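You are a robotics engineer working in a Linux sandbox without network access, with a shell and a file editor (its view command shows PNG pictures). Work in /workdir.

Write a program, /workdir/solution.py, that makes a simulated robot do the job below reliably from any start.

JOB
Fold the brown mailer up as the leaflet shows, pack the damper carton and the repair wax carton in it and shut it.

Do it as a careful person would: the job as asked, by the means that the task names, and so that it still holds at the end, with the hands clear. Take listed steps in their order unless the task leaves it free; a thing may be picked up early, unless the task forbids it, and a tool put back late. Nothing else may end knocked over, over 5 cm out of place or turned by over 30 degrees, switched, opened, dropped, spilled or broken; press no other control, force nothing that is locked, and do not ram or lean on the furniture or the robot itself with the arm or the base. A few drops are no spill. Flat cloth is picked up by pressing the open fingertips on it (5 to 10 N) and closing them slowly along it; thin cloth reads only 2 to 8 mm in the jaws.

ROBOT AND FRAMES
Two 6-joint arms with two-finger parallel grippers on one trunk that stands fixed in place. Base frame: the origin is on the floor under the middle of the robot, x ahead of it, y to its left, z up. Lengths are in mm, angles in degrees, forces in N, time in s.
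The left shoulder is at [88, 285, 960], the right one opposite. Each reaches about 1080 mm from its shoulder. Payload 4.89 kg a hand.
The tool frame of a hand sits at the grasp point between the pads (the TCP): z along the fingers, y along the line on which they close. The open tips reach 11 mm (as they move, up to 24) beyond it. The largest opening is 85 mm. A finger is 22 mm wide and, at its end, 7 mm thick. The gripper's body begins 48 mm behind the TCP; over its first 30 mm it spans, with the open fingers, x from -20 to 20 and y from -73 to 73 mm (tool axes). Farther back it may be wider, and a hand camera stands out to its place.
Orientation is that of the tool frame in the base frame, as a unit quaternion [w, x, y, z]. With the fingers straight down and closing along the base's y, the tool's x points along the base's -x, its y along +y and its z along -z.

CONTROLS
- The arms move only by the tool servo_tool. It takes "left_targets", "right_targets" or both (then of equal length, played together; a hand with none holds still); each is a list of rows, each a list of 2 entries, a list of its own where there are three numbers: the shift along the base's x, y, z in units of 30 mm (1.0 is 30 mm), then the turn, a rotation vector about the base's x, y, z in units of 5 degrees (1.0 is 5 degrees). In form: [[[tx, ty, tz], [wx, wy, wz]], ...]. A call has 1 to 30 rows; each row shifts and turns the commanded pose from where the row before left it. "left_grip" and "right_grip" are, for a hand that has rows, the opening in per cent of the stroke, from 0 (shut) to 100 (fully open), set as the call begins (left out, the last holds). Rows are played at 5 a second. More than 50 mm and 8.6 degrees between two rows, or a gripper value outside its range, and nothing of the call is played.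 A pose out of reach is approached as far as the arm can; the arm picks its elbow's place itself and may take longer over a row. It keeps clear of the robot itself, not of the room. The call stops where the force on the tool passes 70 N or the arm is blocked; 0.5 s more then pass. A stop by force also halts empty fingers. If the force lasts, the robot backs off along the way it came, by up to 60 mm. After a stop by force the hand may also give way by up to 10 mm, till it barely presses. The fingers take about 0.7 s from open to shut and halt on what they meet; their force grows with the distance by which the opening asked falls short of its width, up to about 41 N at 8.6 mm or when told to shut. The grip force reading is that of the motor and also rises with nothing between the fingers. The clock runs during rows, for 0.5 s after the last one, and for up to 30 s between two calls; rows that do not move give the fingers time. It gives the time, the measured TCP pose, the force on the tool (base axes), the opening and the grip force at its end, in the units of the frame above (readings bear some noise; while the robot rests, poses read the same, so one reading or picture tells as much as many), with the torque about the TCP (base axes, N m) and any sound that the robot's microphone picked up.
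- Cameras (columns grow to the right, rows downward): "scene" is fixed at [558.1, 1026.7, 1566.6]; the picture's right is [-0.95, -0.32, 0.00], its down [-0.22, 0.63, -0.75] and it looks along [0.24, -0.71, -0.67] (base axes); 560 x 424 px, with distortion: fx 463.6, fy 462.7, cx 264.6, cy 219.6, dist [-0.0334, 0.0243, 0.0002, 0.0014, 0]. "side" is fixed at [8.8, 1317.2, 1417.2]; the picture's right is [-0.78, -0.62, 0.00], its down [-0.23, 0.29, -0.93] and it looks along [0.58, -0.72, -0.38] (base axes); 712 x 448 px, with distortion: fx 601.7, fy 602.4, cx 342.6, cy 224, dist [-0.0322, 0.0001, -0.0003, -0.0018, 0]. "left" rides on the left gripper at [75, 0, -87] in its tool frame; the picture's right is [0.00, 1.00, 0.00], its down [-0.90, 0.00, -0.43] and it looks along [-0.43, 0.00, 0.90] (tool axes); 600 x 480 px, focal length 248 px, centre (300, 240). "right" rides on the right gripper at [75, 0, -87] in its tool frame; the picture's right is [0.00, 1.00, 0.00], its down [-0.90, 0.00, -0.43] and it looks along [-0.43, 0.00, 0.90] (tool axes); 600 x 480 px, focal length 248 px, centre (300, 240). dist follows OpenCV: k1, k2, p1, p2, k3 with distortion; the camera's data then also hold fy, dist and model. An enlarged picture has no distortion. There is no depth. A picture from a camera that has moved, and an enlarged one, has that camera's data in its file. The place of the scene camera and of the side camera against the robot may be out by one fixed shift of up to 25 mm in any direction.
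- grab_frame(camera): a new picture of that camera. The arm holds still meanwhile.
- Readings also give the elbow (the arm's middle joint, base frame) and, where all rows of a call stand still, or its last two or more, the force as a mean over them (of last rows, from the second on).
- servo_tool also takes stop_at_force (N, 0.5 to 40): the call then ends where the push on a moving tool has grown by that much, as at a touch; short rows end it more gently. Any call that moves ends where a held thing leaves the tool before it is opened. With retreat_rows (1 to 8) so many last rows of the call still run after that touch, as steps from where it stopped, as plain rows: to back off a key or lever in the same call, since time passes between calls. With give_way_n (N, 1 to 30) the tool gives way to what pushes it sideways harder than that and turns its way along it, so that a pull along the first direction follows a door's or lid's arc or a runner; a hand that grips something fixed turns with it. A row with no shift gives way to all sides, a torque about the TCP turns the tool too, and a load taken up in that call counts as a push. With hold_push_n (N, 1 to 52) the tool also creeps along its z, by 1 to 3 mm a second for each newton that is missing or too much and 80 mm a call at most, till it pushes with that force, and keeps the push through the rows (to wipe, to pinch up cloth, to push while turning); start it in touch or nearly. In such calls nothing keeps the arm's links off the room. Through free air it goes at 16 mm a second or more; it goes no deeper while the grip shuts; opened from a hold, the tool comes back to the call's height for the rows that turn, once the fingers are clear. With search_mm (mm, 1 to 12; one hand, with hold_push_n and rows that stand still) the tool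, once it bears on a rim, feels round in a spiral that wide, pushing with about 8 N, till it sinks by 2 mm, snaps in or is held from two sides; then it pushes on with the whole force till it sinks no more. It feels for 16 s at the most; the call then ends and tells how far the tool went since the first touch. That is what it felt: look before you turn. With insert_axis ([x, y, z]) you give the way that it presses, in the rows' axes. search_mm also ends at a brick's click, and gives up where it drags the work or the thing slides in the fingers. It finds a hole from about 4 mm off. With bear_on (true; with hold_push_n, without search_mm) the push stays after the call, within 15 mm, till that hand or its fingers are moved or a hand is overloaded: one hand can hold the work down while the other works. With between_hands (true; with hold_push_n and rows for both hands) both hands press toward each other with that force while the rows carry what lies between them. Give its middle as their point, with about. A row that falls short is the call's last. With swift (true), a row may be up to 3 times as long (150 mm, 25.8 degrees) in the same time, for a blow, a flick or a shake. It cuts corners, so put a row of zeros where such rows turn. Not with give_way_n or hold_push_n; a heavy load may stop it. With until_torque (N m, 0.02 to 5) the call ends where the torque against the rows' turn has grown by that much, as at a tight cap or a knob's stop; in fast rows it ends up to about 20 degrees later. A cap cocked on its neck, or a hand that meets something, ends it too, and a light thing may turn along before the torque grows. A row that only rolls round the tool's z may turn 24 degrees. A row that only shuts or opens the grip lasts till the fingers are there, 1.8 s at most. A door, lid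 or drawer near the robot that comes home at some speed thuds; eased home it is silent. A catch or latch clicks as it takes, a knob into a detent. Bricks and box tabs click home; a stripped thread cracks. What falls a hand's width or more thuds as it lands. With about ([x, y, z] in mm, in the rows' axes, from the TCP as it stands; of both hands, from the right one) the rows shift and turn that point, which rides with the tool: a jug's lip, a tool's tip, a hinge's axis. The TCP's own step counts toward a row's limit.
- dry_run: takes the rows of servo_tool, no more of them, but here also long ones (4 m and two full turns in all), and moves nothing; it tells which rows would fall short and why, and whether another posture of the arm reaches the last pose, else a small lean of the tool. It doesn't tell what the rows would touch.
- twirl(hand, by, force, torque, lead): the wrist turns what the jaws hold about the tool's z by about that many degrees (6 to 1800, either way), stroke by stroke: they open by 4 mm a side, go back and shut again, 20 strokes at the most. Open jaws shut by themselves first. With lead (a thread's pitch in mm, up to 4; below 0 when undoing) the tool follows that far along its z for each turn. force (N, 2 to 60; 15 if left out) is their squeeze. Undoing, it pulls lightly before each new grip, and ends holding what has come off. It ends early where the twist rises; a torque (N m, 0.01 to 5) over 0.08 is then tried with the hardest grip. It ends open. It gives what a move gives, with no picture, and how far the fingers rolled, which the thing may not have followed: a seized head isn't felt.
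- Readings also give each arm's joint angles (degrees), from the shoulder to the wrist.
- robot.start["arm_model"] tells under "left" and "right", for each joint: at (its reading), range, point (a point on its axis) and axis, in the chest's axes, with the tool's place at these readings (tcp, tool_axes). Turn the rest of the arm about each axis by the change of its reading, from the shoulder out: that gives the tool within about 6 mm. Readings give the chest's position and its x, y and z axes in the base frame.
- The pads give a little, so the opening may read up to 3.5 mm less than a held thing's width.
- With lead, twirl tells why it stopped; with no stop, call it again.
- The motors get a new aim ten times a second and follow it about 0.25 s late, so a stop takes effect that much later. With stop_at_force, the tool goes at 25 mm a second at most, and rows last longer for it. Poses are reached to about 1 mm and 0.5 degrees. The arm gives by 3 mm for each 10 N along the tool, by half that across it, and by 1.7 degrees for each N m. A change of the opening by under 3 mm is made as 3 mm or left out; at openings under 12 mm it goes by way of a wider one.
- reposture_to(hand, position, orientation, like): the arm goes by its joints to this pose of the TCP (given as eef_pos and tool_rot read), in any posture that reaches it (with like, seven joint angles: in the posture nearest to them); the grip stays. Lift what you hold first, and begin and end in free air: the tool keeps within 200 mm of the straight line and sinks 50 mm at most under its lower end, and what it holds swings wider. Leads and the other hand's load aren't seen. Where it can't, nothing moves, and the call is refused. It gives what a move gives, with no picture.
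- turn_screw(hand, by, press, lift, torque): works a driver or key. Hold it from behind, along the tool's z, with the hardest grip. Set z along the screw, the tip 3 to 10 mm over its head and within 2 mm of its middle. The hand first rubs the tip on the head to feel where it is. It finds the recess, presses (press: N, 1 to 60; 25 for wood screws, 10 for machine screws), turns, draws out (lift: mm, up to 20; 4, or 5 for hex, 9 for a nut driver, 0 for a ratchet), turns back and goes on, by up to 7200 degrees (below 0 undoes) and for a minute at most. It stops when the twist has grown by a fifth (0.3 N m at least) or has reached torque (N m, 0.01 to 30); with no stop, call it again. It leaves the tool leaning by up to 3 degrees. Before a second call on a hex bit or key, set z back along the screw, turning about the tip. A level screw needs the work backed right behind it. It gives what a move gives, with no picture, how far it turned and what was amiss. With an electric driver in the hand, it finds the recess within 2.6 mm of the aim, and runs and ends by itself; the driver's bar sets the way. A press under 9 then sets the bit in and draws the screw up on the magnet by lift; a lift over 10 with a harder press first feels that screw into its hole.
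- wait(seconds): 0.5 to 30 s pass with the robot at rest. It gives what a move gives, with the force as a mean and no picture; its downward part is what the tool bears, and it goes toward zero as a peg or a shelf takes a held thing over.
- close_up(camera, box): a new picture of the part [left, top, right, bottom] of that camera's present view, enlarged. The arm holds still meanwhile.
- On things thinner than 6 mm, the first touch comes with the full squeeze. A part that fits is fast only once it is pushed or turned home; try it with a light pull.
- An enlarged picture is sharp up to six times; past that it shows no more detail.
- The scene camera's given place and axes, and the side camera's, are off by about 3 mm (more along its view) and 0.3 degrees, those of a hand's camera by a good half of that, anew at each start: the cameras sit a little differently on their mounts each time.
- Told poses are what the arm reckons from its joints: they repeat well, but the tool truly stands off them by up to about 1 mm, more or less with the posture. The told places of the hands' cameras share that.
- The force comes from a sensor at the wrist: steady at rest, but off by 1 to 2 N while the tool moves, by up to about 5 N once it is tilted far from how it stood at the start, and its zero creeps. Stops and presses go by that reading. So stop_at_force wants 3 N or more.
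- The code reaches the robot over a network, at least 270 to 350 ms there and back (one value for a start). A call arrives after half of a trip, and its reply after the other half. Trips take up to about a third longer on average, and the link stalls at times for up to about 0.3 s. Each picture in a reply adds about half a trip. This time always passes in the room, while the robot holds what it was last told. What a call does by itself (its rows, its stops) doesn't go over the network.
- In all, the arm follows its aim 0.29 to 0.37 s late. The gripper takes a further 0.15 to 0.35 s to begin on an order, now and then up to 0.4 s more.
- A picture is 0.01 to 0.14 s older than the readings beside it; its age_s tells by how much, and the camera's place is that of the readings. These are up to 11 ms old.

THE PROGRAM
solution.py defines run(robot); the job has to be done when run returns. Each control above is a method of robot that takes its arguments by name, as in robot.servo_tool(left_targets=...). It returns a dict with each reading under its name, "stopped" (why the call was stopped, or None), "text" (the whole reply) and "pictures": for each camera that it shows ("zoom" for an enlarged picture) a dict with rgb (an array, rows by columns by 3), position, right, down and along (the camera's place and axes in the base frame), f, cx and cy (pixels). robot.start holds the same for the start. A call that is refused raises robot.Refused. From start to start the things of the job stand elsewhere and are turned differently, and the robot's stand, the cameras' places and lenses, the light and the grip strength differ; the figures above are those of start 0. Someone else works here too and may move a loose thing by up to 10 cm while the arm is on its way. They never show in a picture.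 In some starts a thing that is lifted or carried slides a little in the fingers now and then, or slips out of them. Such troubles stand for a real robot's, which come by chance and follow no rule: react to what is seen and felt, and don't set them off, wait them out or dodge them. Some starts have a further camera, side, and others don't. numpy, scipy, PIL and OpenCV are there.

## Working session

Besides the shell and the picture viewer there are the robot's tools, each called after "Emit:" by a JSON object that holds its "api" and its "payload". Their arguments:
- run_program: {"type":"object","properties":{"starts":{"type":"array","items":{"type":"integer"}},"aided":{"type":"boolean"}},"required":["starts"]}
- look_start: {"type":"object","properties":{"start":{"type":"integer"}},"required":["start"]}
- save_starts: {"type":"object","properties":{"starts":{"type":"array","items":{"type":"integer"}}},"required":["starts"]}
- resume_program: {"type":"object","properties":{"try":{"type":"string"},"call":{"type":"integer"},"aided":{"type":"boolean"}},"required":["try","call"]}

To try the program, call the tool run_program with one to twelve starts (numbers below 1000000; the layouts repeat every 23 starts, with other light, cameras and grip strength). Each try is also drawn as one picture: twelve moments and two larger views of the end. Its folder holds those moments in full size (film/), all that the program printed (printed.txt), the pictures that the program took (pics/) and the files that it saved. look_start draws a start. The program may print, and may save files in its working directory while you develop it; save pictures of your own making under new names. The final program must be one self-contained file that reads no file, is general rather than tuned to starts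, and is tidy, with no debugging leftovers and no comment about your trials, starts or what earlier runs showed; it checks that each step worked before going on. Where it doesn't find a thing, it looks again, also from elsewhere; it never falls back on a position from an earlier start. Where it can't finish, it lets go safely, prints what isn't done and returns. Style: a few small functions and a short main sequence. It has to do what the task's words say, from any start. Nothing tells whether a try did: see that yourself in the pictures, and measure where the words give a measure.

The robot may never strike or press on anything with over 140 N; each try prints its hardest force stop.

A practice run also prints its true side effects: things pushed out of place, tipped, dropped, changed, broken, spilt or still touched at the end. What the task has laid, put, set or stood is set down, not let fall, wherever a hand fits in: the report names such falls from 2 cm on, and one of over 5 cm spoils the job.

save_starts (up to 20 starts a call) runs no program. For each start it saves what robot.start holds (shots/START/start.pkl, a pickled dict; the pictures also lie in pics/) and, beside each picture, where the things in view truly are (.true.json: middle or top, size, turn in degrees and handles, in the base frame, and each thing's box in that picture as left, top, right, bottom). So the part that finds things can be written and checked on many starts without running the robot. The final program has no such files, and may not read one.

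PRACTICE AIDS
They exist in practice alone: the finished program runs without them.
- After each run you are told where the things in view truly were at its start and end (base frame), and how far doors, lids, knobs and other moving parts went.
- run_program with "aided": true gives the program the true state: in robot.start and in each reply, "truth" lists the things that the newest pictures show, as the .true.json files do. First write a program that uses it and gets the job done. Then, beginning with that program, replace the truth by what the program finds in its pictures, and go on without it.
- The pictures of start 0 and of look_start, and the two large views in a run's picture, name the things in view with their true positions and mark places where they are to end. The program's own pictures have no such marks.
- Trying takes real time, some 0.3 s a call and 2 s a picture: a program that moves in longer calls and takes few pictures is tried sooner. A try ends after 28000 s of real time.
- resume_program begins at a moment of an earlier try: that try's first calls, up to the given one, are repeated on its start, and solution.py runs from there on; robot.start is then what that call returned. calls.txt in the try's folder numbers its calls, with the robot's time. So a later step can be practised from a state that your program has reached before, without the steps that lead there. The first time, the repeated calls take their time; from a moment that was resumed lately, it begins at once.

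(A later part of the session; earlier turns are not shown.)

```bash
cd /workdir; ls; cat mk.sh; cat core.py
```

```text
chk.py
core.py
dev.py
flow.py
m.png
m2.png
mk.sh
mont.py
off.py
old
pics
rect.py
runs
shots
show.py
sight.py
solution.py
start0
steps.py
t.py
tr.sh
viz.py
cat core.py sight.py steps.py flow.py dev.py ${1:-t.py} > solution.py
import re

import numpy as np
import cv2
from scipy.spatial.transform import Rotation as Rot

LEFT, RIGHT = -1, 1
NAME = {LEFT: "left", RIGHT: "right"}
TABLE_Z = 740.0
CARD = 3.0
TIP = 24.0
UP = np.array([0.0, 0.0, 1.0])


def vec(*a):
    return np.array(a, float)


def cosd(a):
    return np.cos(np.radians(a))


def sind(a):
    return np.sin(np.radians(a))


def turn(axis, angle):
    return Rot.from_euler(axis, angle, degrees=True)


def attitude(lean=0, toward=0, cam=-90, side=RIGHT):
    """Fingers down, camera at azimuth cam, then the wrist leant toward an azimuth; mirrored for the left."""
    if side == LEFT:
        toward, cam = 180 - toward, 180 - cam
    down = turn("z", cam) * turn("x", 180)
    return Rot.from_rotvec(vec(-sind(toward), cosd(toward), 0) * lean, degrees=True) * down


def tip_drop(width):
    """How far the fingertips draw back from their shut length at this opening."""
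    return 57.2 - np.sqrt(57.5 ** 2 - (width / 2 - 5.7) ** 2)


def touching(point, normal, R):
    """Pose at which the shut fingertips' corner just meets the plane through point."""
    n = R.inv().apply(normal)
    return point + np.asarray(normal) * (11 * abs(n[0]) + 7.3 * abs(n[1]) - 2.5 * min(abs(n[0]), abs(n[2]))), R


class Snag(Exception):
    """A step went wrong in a way that another try may mend."""


class Arms:
    """Both arms, moved by fingertip poses that are given in a work frame."""

    def __init__(self, robot):
        self.robot, self.last = robot, robot.start
        self.aim = {h: self.measured(h) for h in NAME}
        self.holder, self.clicks = None, 0
        self.set_frame(0, 0, 0)

    def measured(self, h):
        w, x, y, z = self.last[NAME[h] + "_tool_rot"]
        R = Rot.from_quat([x, y, z, w])
        return np.array(self.last[NAME[h] + "_eef_pos"]) + R.apply(UP * TIP), R

    def set_frame(self, x, y, yaw):
        self.origin, self.axes = vec(x, y, TABLE_Z), turn("z", yaw)

    def local(self, pose):
        return self.axes.inv().apply(pose[0] - self.origin), self.axes.inv() * pose[1]

    def at(self, h):
        return self.local(self.measured(h))[0]

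    def width(self, h):
        return self.last[NAME[h] + "_width"]

    def shifted(self, h, *by):
        p, R = self.local(self.aim[h])
        return p + by, R

    def _divide(self, paths, step, angle):
        """Fill in poses between the waypoints, so that no row is longer than step and angle."""
        out = {h: [self.local(self.aim[h])] for h in paths}
        for k in range(max(map(len, paths.values()))):
            legs = {}
            for h, way in paths.items():
                (p0, R0), (p1, R1) = out[h][-1], way[min(k, len(way) - 1)]
                legs[h] = p0, R0, p1 - p0, (R1 * R0.inv()).as_rotvec(degrees=True)
            n = max(max(np.linalg.norm(d) / step, np.linalg.norm(w) / angle, 1) for _, _, d, w in legs.values())
            for t in np.linspace(0, 1, int(np.ceil(n - 1e-6)) + 1)[1:]:
                for h, (p, R, d, w) in legs.items():
                    out[h].append((p + d * t, Rot.from_rotvec(w * t, degrees=True) * R))
        return {h: way[1:] for h, way in out.items()}

    def _row(self, h, pose):
        p0, R0 = self.aim[h]
        p1, R1 = self.aim[h] = self.origin + self.axes.apply(pose[0]), self.axes * pose[1]
        shift = p1 - R1.apply(UP * TIP) - p0 + R0.apply(UP * TIP)
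        return [list(shift / 30), list((R1 * R0.inv()).as_rotvec(degrees=True) / 5)]

    def move(self, paths, grips=None, step=40, angle=8, **options):
        """Play waypoints {hand: pose or [poses]}; grips are openings in mm. Tells whether a touch ended it."""
        paths = {h: way if isinstance(way, list) else [way] for h, way in paths.items()}
        if "insert_axis" in options:
            options["insert_axis"] = list(self.axes.apply(options["insert_axis"]))
        options.update({NAME[h] + "_grip": min(100.0, w / 0.85) for h, w in (grips or {}).items()})
        while any(paths.values()):
            paths = self._divide(paths, step, angle)
            rows = {NAME[h] + "_targets": [self._row(h, p) for p in way[:30]] for h, way in paths.items()}
            self.last = self.robot.servo_tool(**rows, **options)
            self.clicks += (self.last.get("heard") or "").count("click")
            stop, played = self.last["stopped"] or "", 30
            for h in paths:
                self._resync(h, bool(stop) or "hold_push_n" in options)
            if "left the tool" in stop and self.holder not in paths:
                played = int(re.search(r"row (\d+)", self.last["text"]).group(1)) - 1
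            elif stop and ("stop_at_force" not in options or "left the tool" in stop):
                raise Snag(stop)
            elif stop:
                return True
            paths = {h: way[played:] for h, way in paths.items()}
        return False

    def _resync(self, h, lost):
        """Follow the servo's own aim, which a stop or a force-held push leaves elsewhere."""
        p, R = self.measured(h)
        f = np.array(self.last[NAME[h] + "_force"])
        if lost:
            z, kept = R.apply(UP), (R * self.aim[h][1].inv()).magnitude() < 0.04
            self.aim[h] = p - 0.15 * (f + z * (f @ z)), self.aim[h][1] if kept else R
        elif np.linalg.norm(f) < 2.5 and np.linalg.norm(p - self.aim[h][0]) > 2.5:
            self.aim[h] = p, R

    def stay(self, h, rows, width=None, **options):
        for left in range(rows, 0, -30):
            self.move({h: [self.shifted(h, 0, 0, 0)] * min(left, 30)}, None if width is None else {h: width}, **options)

    def press(self, h, force):
        """Lower the hand till it touches, then bear down with this force while the other hand works."""
        if not self.move({h: self.shifted(h, 0, 0, -16)}, stop_at_force=4):
            raise Snag("nothing is under the hand")
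        self.stay(h, 6, hold_push_n=force, bear_on=True, insert_axis=-UP)
```

```bash
cd /workdir; cat sight.py
```

```text
# The shape of things. A state is a dict of x, y, yaw and, for the mailer, the angle of each crease.
def band(half, length, end=None):
    return [(-half, 0), (half, 0), (end or half, length), (-(end or half), length)]


EAR = [(2.5, 0), (2.5, 49), (6, 52), (44.5, 52), (58.5, 27), (60.5, 0)]
WING = [(2, 0), (4, 10), (7.5, 18), (14, 27), (23, 36), (35, 45), (48, 53), (83, 53), (102, 0)]
FLAP = [(-77, 0), (77, 0), (77, 38), (72, 50), (58, 56.5), (-58, 56.5), (-72, 50), (-77, 38)]
# name: parent, a point of the crease on the parent, the way it leaves the parent, outline (along the crease, away from it)
PANELS = {"floor": ("table", (0, -56.5), 0, band(93, 113)), "front": ("floor", (0, 0), 180, band(90, 62)),
          "back": ("floor", (0, 113), 0, band(90, 63.3)), "lid": ("back", (0, 63.3), 0, band(82, 108.5)),
          "flap": ("lid", (0, 108.5), 0, FLAP)}
for side in NAME:
    PANELS.update({
        ("front ear", side): ("front", (-side * 90, 0), side * 90, [(side * a, b) for a, b in EAR]),
        ("back ear", side): ("back", (side * 90, 0), -side * 90, [(-side * a, b) for a, b in EAR]),
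        ("wing", side): ("lid", (side * 82, 0), -side * 90, [(-side * a, b) for a, b in WING]),
        ("outer", side): ("floor", (side * 93, 56.5), -side * 90, band(57.5, 63)),
        ("top", side): (("outer", side), (0, 63), 0, band(53.5, 6.4)),
        ("inner", side): (("top", side), (0, 6.4), 0, band(53.5, 60, 51)),
        ("front tab", side): (("inner", side), (side * 30, 60), 0, band(11, 3)),
        ("back tab", side): (("inner", side), (-side * 30, 60), 0, band(11, 3))})


def placing(point, yaw, fold=0):
    c, s, cf, sf = cosd(yaw), sind(yaw), cosd(fold), sind(fold)
    return np.array([[c, -s * cf, s * sf, point[0]], [s, c * cf, -c * sf, point[1]], [0, sf, cf, point[2]], [0, 0, 0, 1]])


def slab(frame, outline, thickness):
    return np.array([(a, b, z * thickness, 1) for a, b in outline for z in (-0.5, 0.5)]) @ frame[:3].T


def mailer_solids(state):
    frames = {"table": placing((state["x"], state["y"], TABLE_Z + CARD / 2), state["yaw"])}
    for name, (parent, point, way, _) in PANELS.items():
        frames[name] = frames[parent] @ placing((*point, 0), way, state.get(name, 0))
    return [slab(frames[name], panel[3], CARD) for name, panel in PANELS.items()]


def carton_solids(state):
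    length, width, height = state["size"]
    frame = placing((state["x"], state["y"], TABLE_Z + state["foot"] + height / 2), state["yaw"])
    return [slab(frame, [(a, b - width / 2) for a, b in band(length / 2, width)], height)]


def table_solids(state):
    return [np.array([(x, y, z) for x in (state["edge"], 1500) for y in (-700, 900) for z in (TABLE_Z - 20, TABLE_Z)])]


CELL = 4.0
GRID = np.dstack(np.meshgrid(np.arange(350, 1300, CELL), np.arange(-700, 800, CELL)))


def footprint(solids):
    return fill([(s[:, :2] - GRID[0, 0]) / CELL for s in solids], GRID.shape[:2])


def colour_cast(picture):
    """The camera's tint, read off the black body of its own gripper."""
    return np.log(picture["rgb"][430:470, 240:360].mean((0, 1)) + 4.0)


class View:
    """A hand camera's picture, sorted into kinds of colour: 1 is of that kind, -1 is not, 0 is not known."""

    def __init__(self, picture, hand, cast, mount):
        self.hand, self.mount, self.position = hand, mount, np.array(picture["position"])
        self.axes = np.array([picture[k] for k in ("right", "down", "along")])
        self.f, self.centre = picture["f"], vec(picture["cx"], picture["cy"]) - 0.5
        rgb = cv2.GaussianBlur(picture["rgb"].astype(np.float32), (0, 0), 0.8)
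        r, g, b = np.moveaxis(np.log(rgb + 4) - cast + cast.mean(), 2, 0)
        warm, red = r - b, r + b - 2 * g
        self.hue = np.dstack([warm, red]).astype(np.float32)
        card, table = (warm > 0.17) & (red < 0.15), (warm < -0.2) & (warm > -0.56)
        light = rgb.max(2) / np.percentile(rgb.max(2), 65)
        known = light > np.where(np.hypot(warm, red) < 0.25, 0.55, 0.2)
        kinds = {"card": card, "table": table, "red": red > 0.28, "blue": warm < -0.56,
                 "other": cv2.medianBlur(np.uint8(~card & ~table), 5) > 0}
        self.kind = {k: ((2 * v - 1) * known).astype(np.float32) for k, v in kinds.items()}

    def project(self, points, state=()):
        """Pixels of these points; a state may hold further errors of the camera's mount."""
        off = self.mount + [state[self.hand, k] if (self.hand, k) in state else 0 for k in range(6)]
        q = (points - self.position) @ self.axes.T
        q = q + off[:3] + np.cross(np.radians(off[3:]), q)
        return self.centre + self.f * q[..., :2] / np.maximum(q[..., 2:], 1)

    def cover(self, solids, state=()):
        return fill([self.project(s, state) for s in solids], self.hue.shape[:2])

    def plan(self, kind, height=0):
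        """A kind of colour as it lies on a level plane, over the cells of GRID."""
        return sample(self.kind[kind], self.project(np.dstack([GRID, np.full(GRID.shape[:2], TABLE_Z + height)])))


def fill(polygons, shape):
    mask = np.zeros(shape, np.float32)
    for p in polygons:
        cv2.fillConvexPoly(mask, cv2.convexHull(np.int32(np.clip(p, -5000, 5000) * 16)), 1, shift=4)
    return mask


def sample(image, pixels):
    return cv2.remap(image, pixels.astype(np.float32), None, cv2.INTER_LINEAR)


def outline(view, solids, state, gap):
    """Points on the thing's outline in a view: corners i and j, the share t between them, the outward normal."""
    found, first = [], 0
    for solid in solids:
        p = view.project(solid, state)
        hull = cv2.convexHull(np.float32(p), returnPoints=False)[:, 0]
        for i, j in zip(hull, np.roll(hull, -1)):
            d = p[j] - p[i]
            n = min(int(np.linalg.norm(d) / gap), 200)
            normal = vec(d[1], -d[0]) / (np.linalg.norm(d) + 1e-9)
            found += [(first + i, first + j, t, *normal, *(p[i] + t * d)) for t in (np.arange(n) + 0.5) / max(n, 1)]
        first += len(p)
    found = np.array(found).reshape(-1, 7)
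    beyond = found[:, None, 5:] + found[:, None, 3:5] * vec(2.5, 5)[:, None]
    found = found[sample(view.cover(solids, state), beyond).max(1) < 0.5]
    return found[:, 0].astype(int), found[:, 1].astype(int), found[:, 2:3], found[:, 3:5], found[:, 5:]


def edges(view, kind, points, normals, reach):
    """How far along each normal the kind of colour ends (nan where it doesn't), and whether that can be seen."""
    along = np.arange(-reach - 4, reach + 5.0)
    pixels = points[:, None] + normals[:, None] * along[:, None]
    sort, hue = sample(view.kind[kind], pixels), sample(view.hue, pixels)
    step = np.linalg.norm(hue[:, 2:-6] + hue[:, 3:-5] - hue[:, 5:-3] - hue[:, 6:-2], axis=2)
    ends = (sort[:, :-8] + sort[:, 1:-7] > 0.9) & (sort[:, 7:-1] + sort[:, 8:] < -0.9)
    best = np.argmax(step * ends / (1 + (along[4:-4] / reach) ** 2), axis=1)
    rows, k = np.arange(len(best)), np.clip(best, 1, 2 * reach - 1)
    a, b, c = step[rows, k - 1], step[rows, k], step[rows, k + 1]
    offset = k - reach + np.clip((c - a) / 2 / np.maximum(2 * b - a - c, 1e-3), -1, 1)
    return np.where(ends[rows, best], offset, np.nan), np.abs(sort[:, [reach, -reach - 1]]).min(1) > 0.5


def fit(views, solids, kind, state, spread):
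    """Adjust the entries named in spread till the outline lies on the edges; also gives the share of it that does."""
    state, guess, names = dict(state), state, list(spread)
    weight = 1 / np.array([spread[k] for k in names] + [1.0])
    for reach in (12, 12, 8, 5, 3, 3, 2):
        nudged = [state] + [{**state, k: state.get(k, 0) + 0.2} for k in names]
        shapes = [solids(s) for s in nudged]
        A, b, hits = [np.diag(weight)], [np.array([guess.get(k, 0) - state.get(k, 0) for k in names] + [0]) * weight], []
        for view in views:
            scale = view.f / np.linalg.norm(shapes[0][0].mean(0) - view.position)
            i, j, t, normals, points = outline(view, shapes[0], state, 3 * scale)
            offset, seen = edges(view, kind, points, normals, int(reach * scale) + 2)
            corners = np.array([view.project(np.vstack(shape), s) for shape, s in zip(shapes, nudged)])
            moves = (corners[1:] - corners[0]) / 0.2 / scale
            slopes = np.c_[((moves[:, i] * (1 - t) + moves[:, j] * t) * normals).sum(2).T, np.ones(len(t))]
            miss = np.nan_to_num(offset / scale, nan=1e6)
            w = 0.7 / np.sqrt(1 + (3 * miss / reach) ** 2) * (miss < 1e6)
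            A, b = A + [slopes * w[:, None]], b + [miss * w]
            hits += list(np.abs(miss[seen]) < 2)
        change = np.linalg.lstsq(np.vstack(A), np.concatenate(b), rcond=None)[0]
        state.update({k: state.get(k, 0) + d for k, d in zip(names, change)})
    return state, sum(hits) / (len(hits) + 5)


def search(views, solids, kind, state, yaws, height=0):
    """The place and yaw, within 300 mm of the state's, at which the thing best matches this kind of colour."""
    plans, best = [view.plan(kind, height) for view in views], []
    too_far = np.linalg.norm(GRID - (state["x"], state["y"]), axis=2) > 300
    for yaw in yaws:
        score = -1e6 * too_far
        for view, plan in zip(views, plans):
            rays = [s - view.position for s in solids({**state, "yaw": yaw})]
            flat = [view.position[:2] + d[:, :2] * (TABLE_Z + height - view.position[2]) / d[:, 2:] for d in rays]
            mask = fill([(p - (state["x"], state["y"])) / CELL + 80 for p in flat], (161, 161))
            score += cv2.filter2D(plan, -1, mask - 0.85 * cv2.blur(mask, (11, 11)), borderType=cv2.BORDER_CONSTANT)
        best.append((score.max(), *GRID.reshape(-1, 2)[score.argmax()], yaw))
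    return {**state, **dict(zip(("x", "y", "yaw"), max(best)[1:]))}


def scan(views, state, crease):
    """The angle of a crease at which the mailer covers most card and least else; in doubt, the one expected."""
    def score(angle):
        solids = mailer_solids({**state, crease: angle})
        area = sum((v.cover(solids) * v.kind["card"]).sum() * (400 / v.f) ** 2 for v in views)
        return area - min(15 * abs(angle - state.get(crease, 0)), 400)
    return max(state.get(crease, 0) + np.arange(-132, 61, 3), key=score)
```

```bash
cd /workdir; cat steps.py
```

```text
# Places below are in the mailer's frame: u to the right, v toward the lid, z up from the table.
HINGE_V = 56.5
EDGE_V = -50.0


def hold(a, h, spot, R, width, force, high=90):
    """Pin the blank to the table with the fingertips at this spot."""
    p = touching(vec(*spot, CARD), UP, R)[0] + R.apply(UP) * tip_drop(width)
    a.move({h: [(p + UP * high, R), (p + UP * 7, R)]}, {h: width})
    a.press(h, force)


def cage_corner(h, gap, z):
    """Fingertips in a corner of the blank's outline; those of the two hands lie diagonally opposite."""
    return vec(h * (149.3 + gap), -h * (68.5 + gap), z), attitude()


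def slide_blank(a, path):
    """Set the fingertips down in their corners and slide the blank between them along the path."""
    level = {}
    for h in NAME:
        a.move({h: [cage_corner(h, 8, 7), cage_corner(h, 8, -5)]}, stop_at_force=4)
        level[h] = max(a.at(h)[2], -1) - 1.3

    def pose(h, x, y, yaw):
        p, R = cage_corner(h, 0.7, level[h])
        return a.local((vec(x, y, TABLE_Z) + turn("z", yaw).apply(p), turn("z", yaw) * R))
    a.move({h: [pose(h, *place) for place in path] for h in NAME}, step=9, angle=2.5)
    a.set_frame(*path[-1])
    a.move({h: [cage_corner(h, 4, z) for z in (2, 80)] for h in NAME}, step=25)


def steps(first, last, by=9):
    return np.linspace(first, last, int(abs(last - first) // by) + 2)


def back_arc(first, last, r):
    def pose(t):
        away = np.interp(t, [40, 80], [-3, 18])
        n = vec(0, sind(t), -cosd(t))
        spot = vec(-58, HINGE_V + r * cosd(t), CARD / 2 + r * sind(t))
        return touching(spot + n * CARD / 2, n, attitude(50, away, away - 90, LEFT))
    return [pose(t) for t in steps(first, last)]


def on_wall(h, end, angle, r, R):
    """Fingertips on the outside of the front (end -1) or back (end 1) wall, r from its hinge."""
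    n = vec(0, end * sind(angle), -cosd(angle))
    return touching(vec(h * 32, end * (HINGE_V + r * cosd(angle)), CARD / 2 + r * sind(angle)) + n * CARD / 2, n, R)


def crease(a, h, end, R, force, seconds):
    """Press the folded-over wall down, so that it springs back no further than upright."""
    a.move({h: on_wall(h, end, 136, 55, R)}, step=10)
    a.stay(h, 5 * seconds, hold_push_n=force, insert_axis=vec(0, -end * 0.45, -0.89))
    a.move({h: on_wall(h, end, 125, 54, R)}, step=8)


def fold_back_wall(a, angle):
    """Slip a finger under the lid, for which the blank is tipped on the table's edge, and swing the back wall over."""
    first = max(angle - 20, 4)
    under, R = back_arc(first, first, 188)[0]
    under[2] = max(under[2], 10)
    rock = attitude(20, -90)
    spot = vec(20, EDGE_V - 28, CARD + 4) + rock.apply(UP) * tip_drop(85)
    a.move({LEFT: [(under + [-46, 0, z], R) for z in (90, 0)], RIGHT: [(spot + UP * z, rock) for z in (70, 5)]},
           {LEFT: 0, RIGHT: 85})
    if first == 4:
        a.move({RIGHT: (spot - UP * 13, rock)}, step=4)
    a.move({LEFT: (under, R)}, step=20, stop_at_force=8)
    a.move({RIGHT: (spot + UP * 25, rock)}, step=8)
    hold(a, RIGHT, (20, -18), attitude(62, -90), 65, force=28, high=30)
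    a.move({LEFT: back_arc(first + 8, 100, 188) + back_arc(100, 134, 108)}, step=25)
    crease(a, LEFT, 1, attitude(25, 30, -60, LEFT), 24, 12)
    a.move({LEFT: back_arc(125, 60, 70)}, step=12)
    a.move({LEFT: a.shifted(LEFT, -140, 30, 50)})
    a.move({RIGHT: a.shifted(RIGHT, 0, -30, 60)})


def front_arc(first, last):
    return [on_wall(RIGHT, -1, t, 48, attitude(55, -90)) for t in steps(first, last)]


def fold_front_wall(a):
    """Lift the front wall where it overhangs the table and swing it over."""
    R = front_arc(40, 40)[0][1]
    pin = attitude(20, -30, -90, LEFT)
    a.move({LEFT: [(vec(-220, -10, 150), pin), (vec(-90, 0, 110), pin)], RIGHT: (vec(60, -150, 70), R)}, {LEFT: 0, RIGHT: 0})
    hold(a, LEFT, (-62, 16), pin, 0, force=32)
    a.move({RIGHT: [(vec(32, -150, 20), R), (vec(32, -140, -26), R), (vec(32, -104, -26), R)]}, step=25)
    a.move({RIGHT: front_arc(40, 134)}, step=10)
    crease(a, RIGHT, -1, attitude(35, -80), 16, 5)
    a.move({RIGHT: front_arc(125, 55) + [(vec(32, -130, 100), R)]}, step=12)
    a.move({LEFT: a.shifted(LEFT, -20, -20, 110), RIGHT: (vec(200, -60, 130), attitude())})


def pinch_front_wall(a, h):
    """Take the front wall between the pads, which stands it upright and squares the mailer to the hand."""
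    R = turn("x", 2) * attitude(25, 0, 0, h)
    spot = vec(h * 32, -HINGE_V - 1, 28)
    a.move({h: [(spot + [h * 70, -25, 110], R), (spot + [h * 15, -12, 55], R), (spot + [0, -12, 0], R)]}, {h: 55})
    a.move({h: [(spot + [0, -5, 0], R)] * 3}, {h: 20})
    a.move({h: [(spot, R)] * 4}, {h: 0})
    if not 1.5 < a.width(h) < 5:
        raise Snag("the front wall is not between the pads")
    a.holder = h


def let_go(a, h):
    a.holder = None
    a.stay(h, 3, 40)
    a.move({h: [a.shifted(h, h * 22, -5, 50), a.shifted(h, h * 110, -10, 110)]})


def carry(a, h, place):
    """Slide the mailer, held by this hand, to another place on the table."""
    pose = a.local(a.aim[h])
    a.set_frame(*place)
    a.move({h: pose}, step=12, angle=3)


def ear_arc(h, end, first, last):
    """Fingertip poses round the hinge of an ear; end is -1 at the front wall and 1 at the back wall."""
    def pose(t):
        wall = 80 + 9 * cosd(t) if end > 0 else 88
        rise, inward = vec(0, end * cosd(wall), sind(wall)), vec(0, -end * sind(wall), cosd(wall))
        along, n = vec(h * cosd(t), 0, 0) + inward * sind(t), vec(h * sind(t), 0, 0) - inward * cosd(t)
        if end < 0:
            R = attitude(np.interp(t, [20, 110], [20, 10]), np.interp(t, [20, 110], [-70, 0]), -90, h)
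        else:
            R = attitude(np.interp(t, [70, 130], [55, 25]), np.interp(t, [0, 70, 130], [5, -25, -60]), -90, h)
        return touching(vec(h * 90, end * HINGE_V, CARD / 2) + rise * 20 + along * 38 + n * CARD / 2, n, R)
    return [pose(t) for t in steps(first, last)]


def fold_ear(a, h, end):
    p, R = ear_arc(h, end, 0, 0)[0]
    p = p + [0, end * 38, 0]
    way = [(vec(h * 215, -20, 110), R), (p + [h * 85, 0, 70], R), (p + [h * 30, 0, 20], R)] if end > 0 else [(p + UP * 75, R)]
    a.move({h: way + [(p, R)]}, {h: 0})
    a.move({h: ear_arc(h, end, 0, 164) + ear_arc(h, end, 164, 65)}, step=10)
    a.move({h: a.shifted(h, h * 25, -10, 70)})


def right_back_wall(a, h):
    """Push the back wall upright again, while the other hand holds the front wall."""
    R = attitude(50, 25, -65, h)
    way = [(vec(h * 215, -20, 110), R), (vec(h * 215, 115, 90), R), (vec(h * 130, 115, 48), R),
           touching(vec(h * 75, 95, 48), vec(0, 1, 0), R)]
    a.move({h: way}, {h: 0})
    a.move({h: touching(vec(h * 75, 56, 48), vec(0, 1, 0), R)}, step=6)
    a.move({h: way[::-1]}, step=25)


def tilted(h, pitch, roll):
    """Fingers closing along u; the wrist leans toward the robot by pitch and outward by roll."""
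    return turn("y", h * roll) * turn("x", pitch) * attitude()


def side_arc(h, first, last):
    """Fingertips under the front edge of the outer wall as it swings up."""
    def pose(t):
        n = vec(h * sind(t), 0, -cosd(t))
        spot = vec(h * (93 + 52 * cosd(t)), np.interp(t, [36, 55], [-46, -36]), CARD / 2 + 52 * sind(t))
        return touching(spot + n * (CARD / 2 + 5), n, tilted(h, 55, np.interp(t, [20, 80], [0, 25])))
    return [pose(t) for t in steps(first, last)]


def lift_side(a, h):
    """The holding hand tips the mailer, so that a finger gets under the side wall and bends it up."""
    p, R = level = a.local(a.aim[-h])
    pivot, tip = vec(-h * 94, 0, 0), turn("y", -h * 14)
    under = tilted(h, 55, 0)
    a.move({h: [(vec(h * 170, -105, 100), under), (vec(h * 150, -85, 12), under)]}, {h: 0})
    a.move({-h: (pivot + tip.apply(p - pivot), tip * R)}, angle=2)
    a.move({h: (vec(h * 150, -46, 12), under)}, step=15, stop_at_force=5)
    a.move({-h: level}, angle=1.5, stop_at_force=10)
    a.move({h: side_arc(h, 36, 85) + side_arc(h, 85, 85) * 8 + side_arc(h, 85, 30)}, step=12)
    a.move({h: [(vec(h * 160, -90, 20), under), (vec(h * 170, -105, 100), under)]})


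def stand_side(a, h):
    R = side_arc(h, 30, 30)[0][1]
    a.move({h: [(vec(h * 170, -105, 100), R), (vec(h * 160, -90, 16), R)]}, {h: 0})
    top = [touching(vec(h * 96, v, 106), vec(h, 0, 0), tilted(h, pitch, 30)) for v, pitch in ((-30, 45), (-5, 12))]
    a.move({h: side_arc(h, 30, 90) + top}, step=12)


def roll_arc(h, fork):
    """The inner finger rolls the inner wall over; the outer one comes down behind the outer wall."""
    def pose(u, z, roll):
        R = tilted(h, 12, roll)
        return vec(h * u, -5, z) + turn("y", h * roll).apply([h * fork / 2, 0, 0]) + R.apply(UP) * tip_drop(fork), R
    inner_pad = [(86, 105, 30), (80, 94, 30), (78, 80, 30), (96 - fork * cosd(30), 66, 30), (95.5 - fork * cosd(20), 55, 20),
                 (95.5 - fork * cosd(8), 38, 8), (95.5 - fork, 24, 0)]
    return [pose(*p) for p in inner_pad]


def roll_side(a, h):
    a.move({h: [a.shifted(h, 0, 0, 0)] + roll_arc(h, 26)}, {h: 26}, step=8)
    for w in (18, 13, 0):
        a.move({h: [(vec(h * np.interp(w, [10, 36], [89.8, 77.5]), -5, 22), tilted(h, 12, 0))] * 8}, {h: w}, step=4)
    a.stay(h, 3, 30)
    a.move({h: a.shifted(h, 0, 0, 62)})
    R = attitude(10, -90)
    a.move({h: [(vec(h * 88, 0, 78), R)] * 3}, {h: 0})
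    a.move({h: [(vec(h * 88, 0, 62), R)] * 2}, step=3)
    a.move({h: a.shifted(h, h * 40, -30, 80)})


def carton_grip(width, z, lean=0, v=0, back=0):
    """The jaws across a carton that lies along u; the wrist leans toward u, and toward v by back."""
    R = turn("x", -back) * attitude(lean, 0, 0)
    return vec(0, v, z) + R.apply(UP) * tip_drop(width), R


def push_back(a, u):
    """Slide the carton that lies in the middle of the mailer up to its back wall."""
    first, last = attitude(8, 90), attitude(6, -90)
    a.move({RIGHT: [(vec(u, -39, z), first) for z in (150, 50)]}, {RIGHT: 0})
    if not a.move({RIGHT: (vec(u, -39, 11), first)}, stop_at_force=4):
        a.move({RIGHT: [(vec(u, -25, 11), attitude()), (vec(u, 1, 11), last)]}, stop_at_force=4)
    a.move({RIGHT: [(vec(u, -22, 24), attitude()), (vec(u, -25, 130), last)]}, step=25)


def steady(a, h):
    """Hold the mailer down by the outer edge of a side wall, clear of the lid."""
    R = attitude(20, 0, 0, h)
    p = vec(h * 96, -8, 66) + R.apply(UP) * tip_drop(70)
    a.move({h: [(p + [h * 70, 0, 70], R), (p + UP * 30, R), (p + UP * 7, R)]}, {h: 70})
    a.press(h, 18)


def withdraw(a, h):
    a.move({h: [a.shifted(h, 0, 0, 20), a.shifted(h, h * 110, -20, 70)]})


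LID_HINGE = vec(0, HINGE_V, 64.5)
LID = 108.5


def on_lid(swing, pose):
    """A pose given for the upright lid, from its hinge, when the lid has swung forward by this angle."""
    return LID_HINGE + turn("x", swing).apply(pose[0]), turn("x", swing) * pose[1]


def flap_pose(swing, t, r=28):
    return on_lid(swing, (UP * LID + turn("x", t).apply([-20, 0, r]), turn("x", t) * attitude(0, 0, 0, LEFT)))


def fold_flap(a, swing):
    """Pinch the tuck flap from above and twist it over."""
    a.move({LEFT: [(vec(-150, 40, 250), attitude(10, 0, 0, LEFT)), flap_pose(swing, 0, 85), flap_pose(swing, 0)]}, {LEFT: 75})
    a.move({LEFT: [flap_pose(swing, 0)] * 3}, {LEFT: 0})
    twist = [flap_pose(np.interp(t, [50, 125], [swing, -42]), t) for t in steps(0, 125)]
    a.move({LEFT: twist + twist[-1:] * 40 + [flap_pose(-25, 98), flap_pose(-12, 72)]}, angle=5)
    a.move({LEFT: [flap_pose(-12, 72)] * 2}, {LEFT: 30})
    a.move({LEFT: [flap_pose(-12, 72, 90), (vec(-60, -30, 260), attitude(20, -90, 0, LEFT))]})


def wing_pose(h, swing, u, v, fork):
    """The leading corner of the front finger's pad at u, v before the lid; the other finger is behind it."""
    R = attitude(45, 0, 0, h)
    return on_lid(swing, (vec(h * (u + 7.8), v + fork / 2, 44) + R.apply(UP) * tip_drop(fork), R))


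def fold_wing(a, h, swing):
    """Sweep the wing forward with one finger, then squeeze it against the lid."""
    arc = [(112, 35), (112, 10), (110, -10), (100, -25), (86, -33), (70, -34), (56, -30)]
    way = [wing_pose(h, swing, u, v, 50) for u, v in arc]
    clear = wing_pose(h, swing, 190, 35, 50)
    a.move({h: [(clear[0] + UP * 50, clear[1]), clear, way[0]]}, {h: 50})
    a.move({h: way[1:]}, step=8)
    a.move({h: [wing_pose(h, swing, 48, -22, 26)] * 2}, {h: 26}, step=4)
    a.move({h: [wing_pose(h, swing, 46, -14, 17)] * 20}, {h: 17}, step=4)
    a.move({h: [wing_pose(h, swing, 60, -38, 50), wing_pose(h, swing, 150, -38, 50)]}, {h: 50}, step=10)


def fork_pose(swing, below, lean, fork, gap=0):
    """The rear fingertip on the lid's outside, so far below the flap's crease; the wrist leans back from the lid."""
    R = turn("x", -lean) * attitude(0, 0, 0, LEFT)
    rear = vec(-12, CARD / 2 + gap, LID - below)
    return on_lid(swing, (rear + turn("x", -lean).apply([0, -fork / 2, 0]) + R.apply(UP) * tip_drop(fork), R))


def shut_lid(a, swing):
    """Take the lid and its flap in the open jaws, swing them down till the flap is in, and press the lid home."""
    a.move({LEFT: [fork_pose(swing, -70, 5, 44, 8), fork_pose(swing, -25, 5, 44, 8)]}, {LEFT: 44})
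    a.move({LEFT: fork_pose(swing, 22, 5, 44, 6)}, step=5)
    a.move({LEFT: [fork_pose(swing + 5, 26, 12, 34)] * 2}, {LEFT: 34}, step=4)
    a.move({LEFT: [fork_pose(t, 32, np.interp(t, [0, 25], [15, 30]), 34) for t in steps(swing + 8, 55, 6)]}, step=9)
    a.move({LEFT: [fork_pose(t, 32, 31, 34) for t in (60, 65, 70)]}, step=5)
    a.move({LEFT: [fork_pose(74, 24, 50, 34), fork_pose(78, 18, 70, 34)]}, step=5)
    a.move({LEFT: [fork_pose(84, 18, 76, 34)]}, step=5)
    a.move({LEFT: [fork_pose(93, 18, 84, 34)]}, step=4, stop_at_force=12)
    a.move({LEFT: [a.shifted(LEFT, 0, 0, 60), a.shifted(LEFT, -100, 0, 130)]})
```

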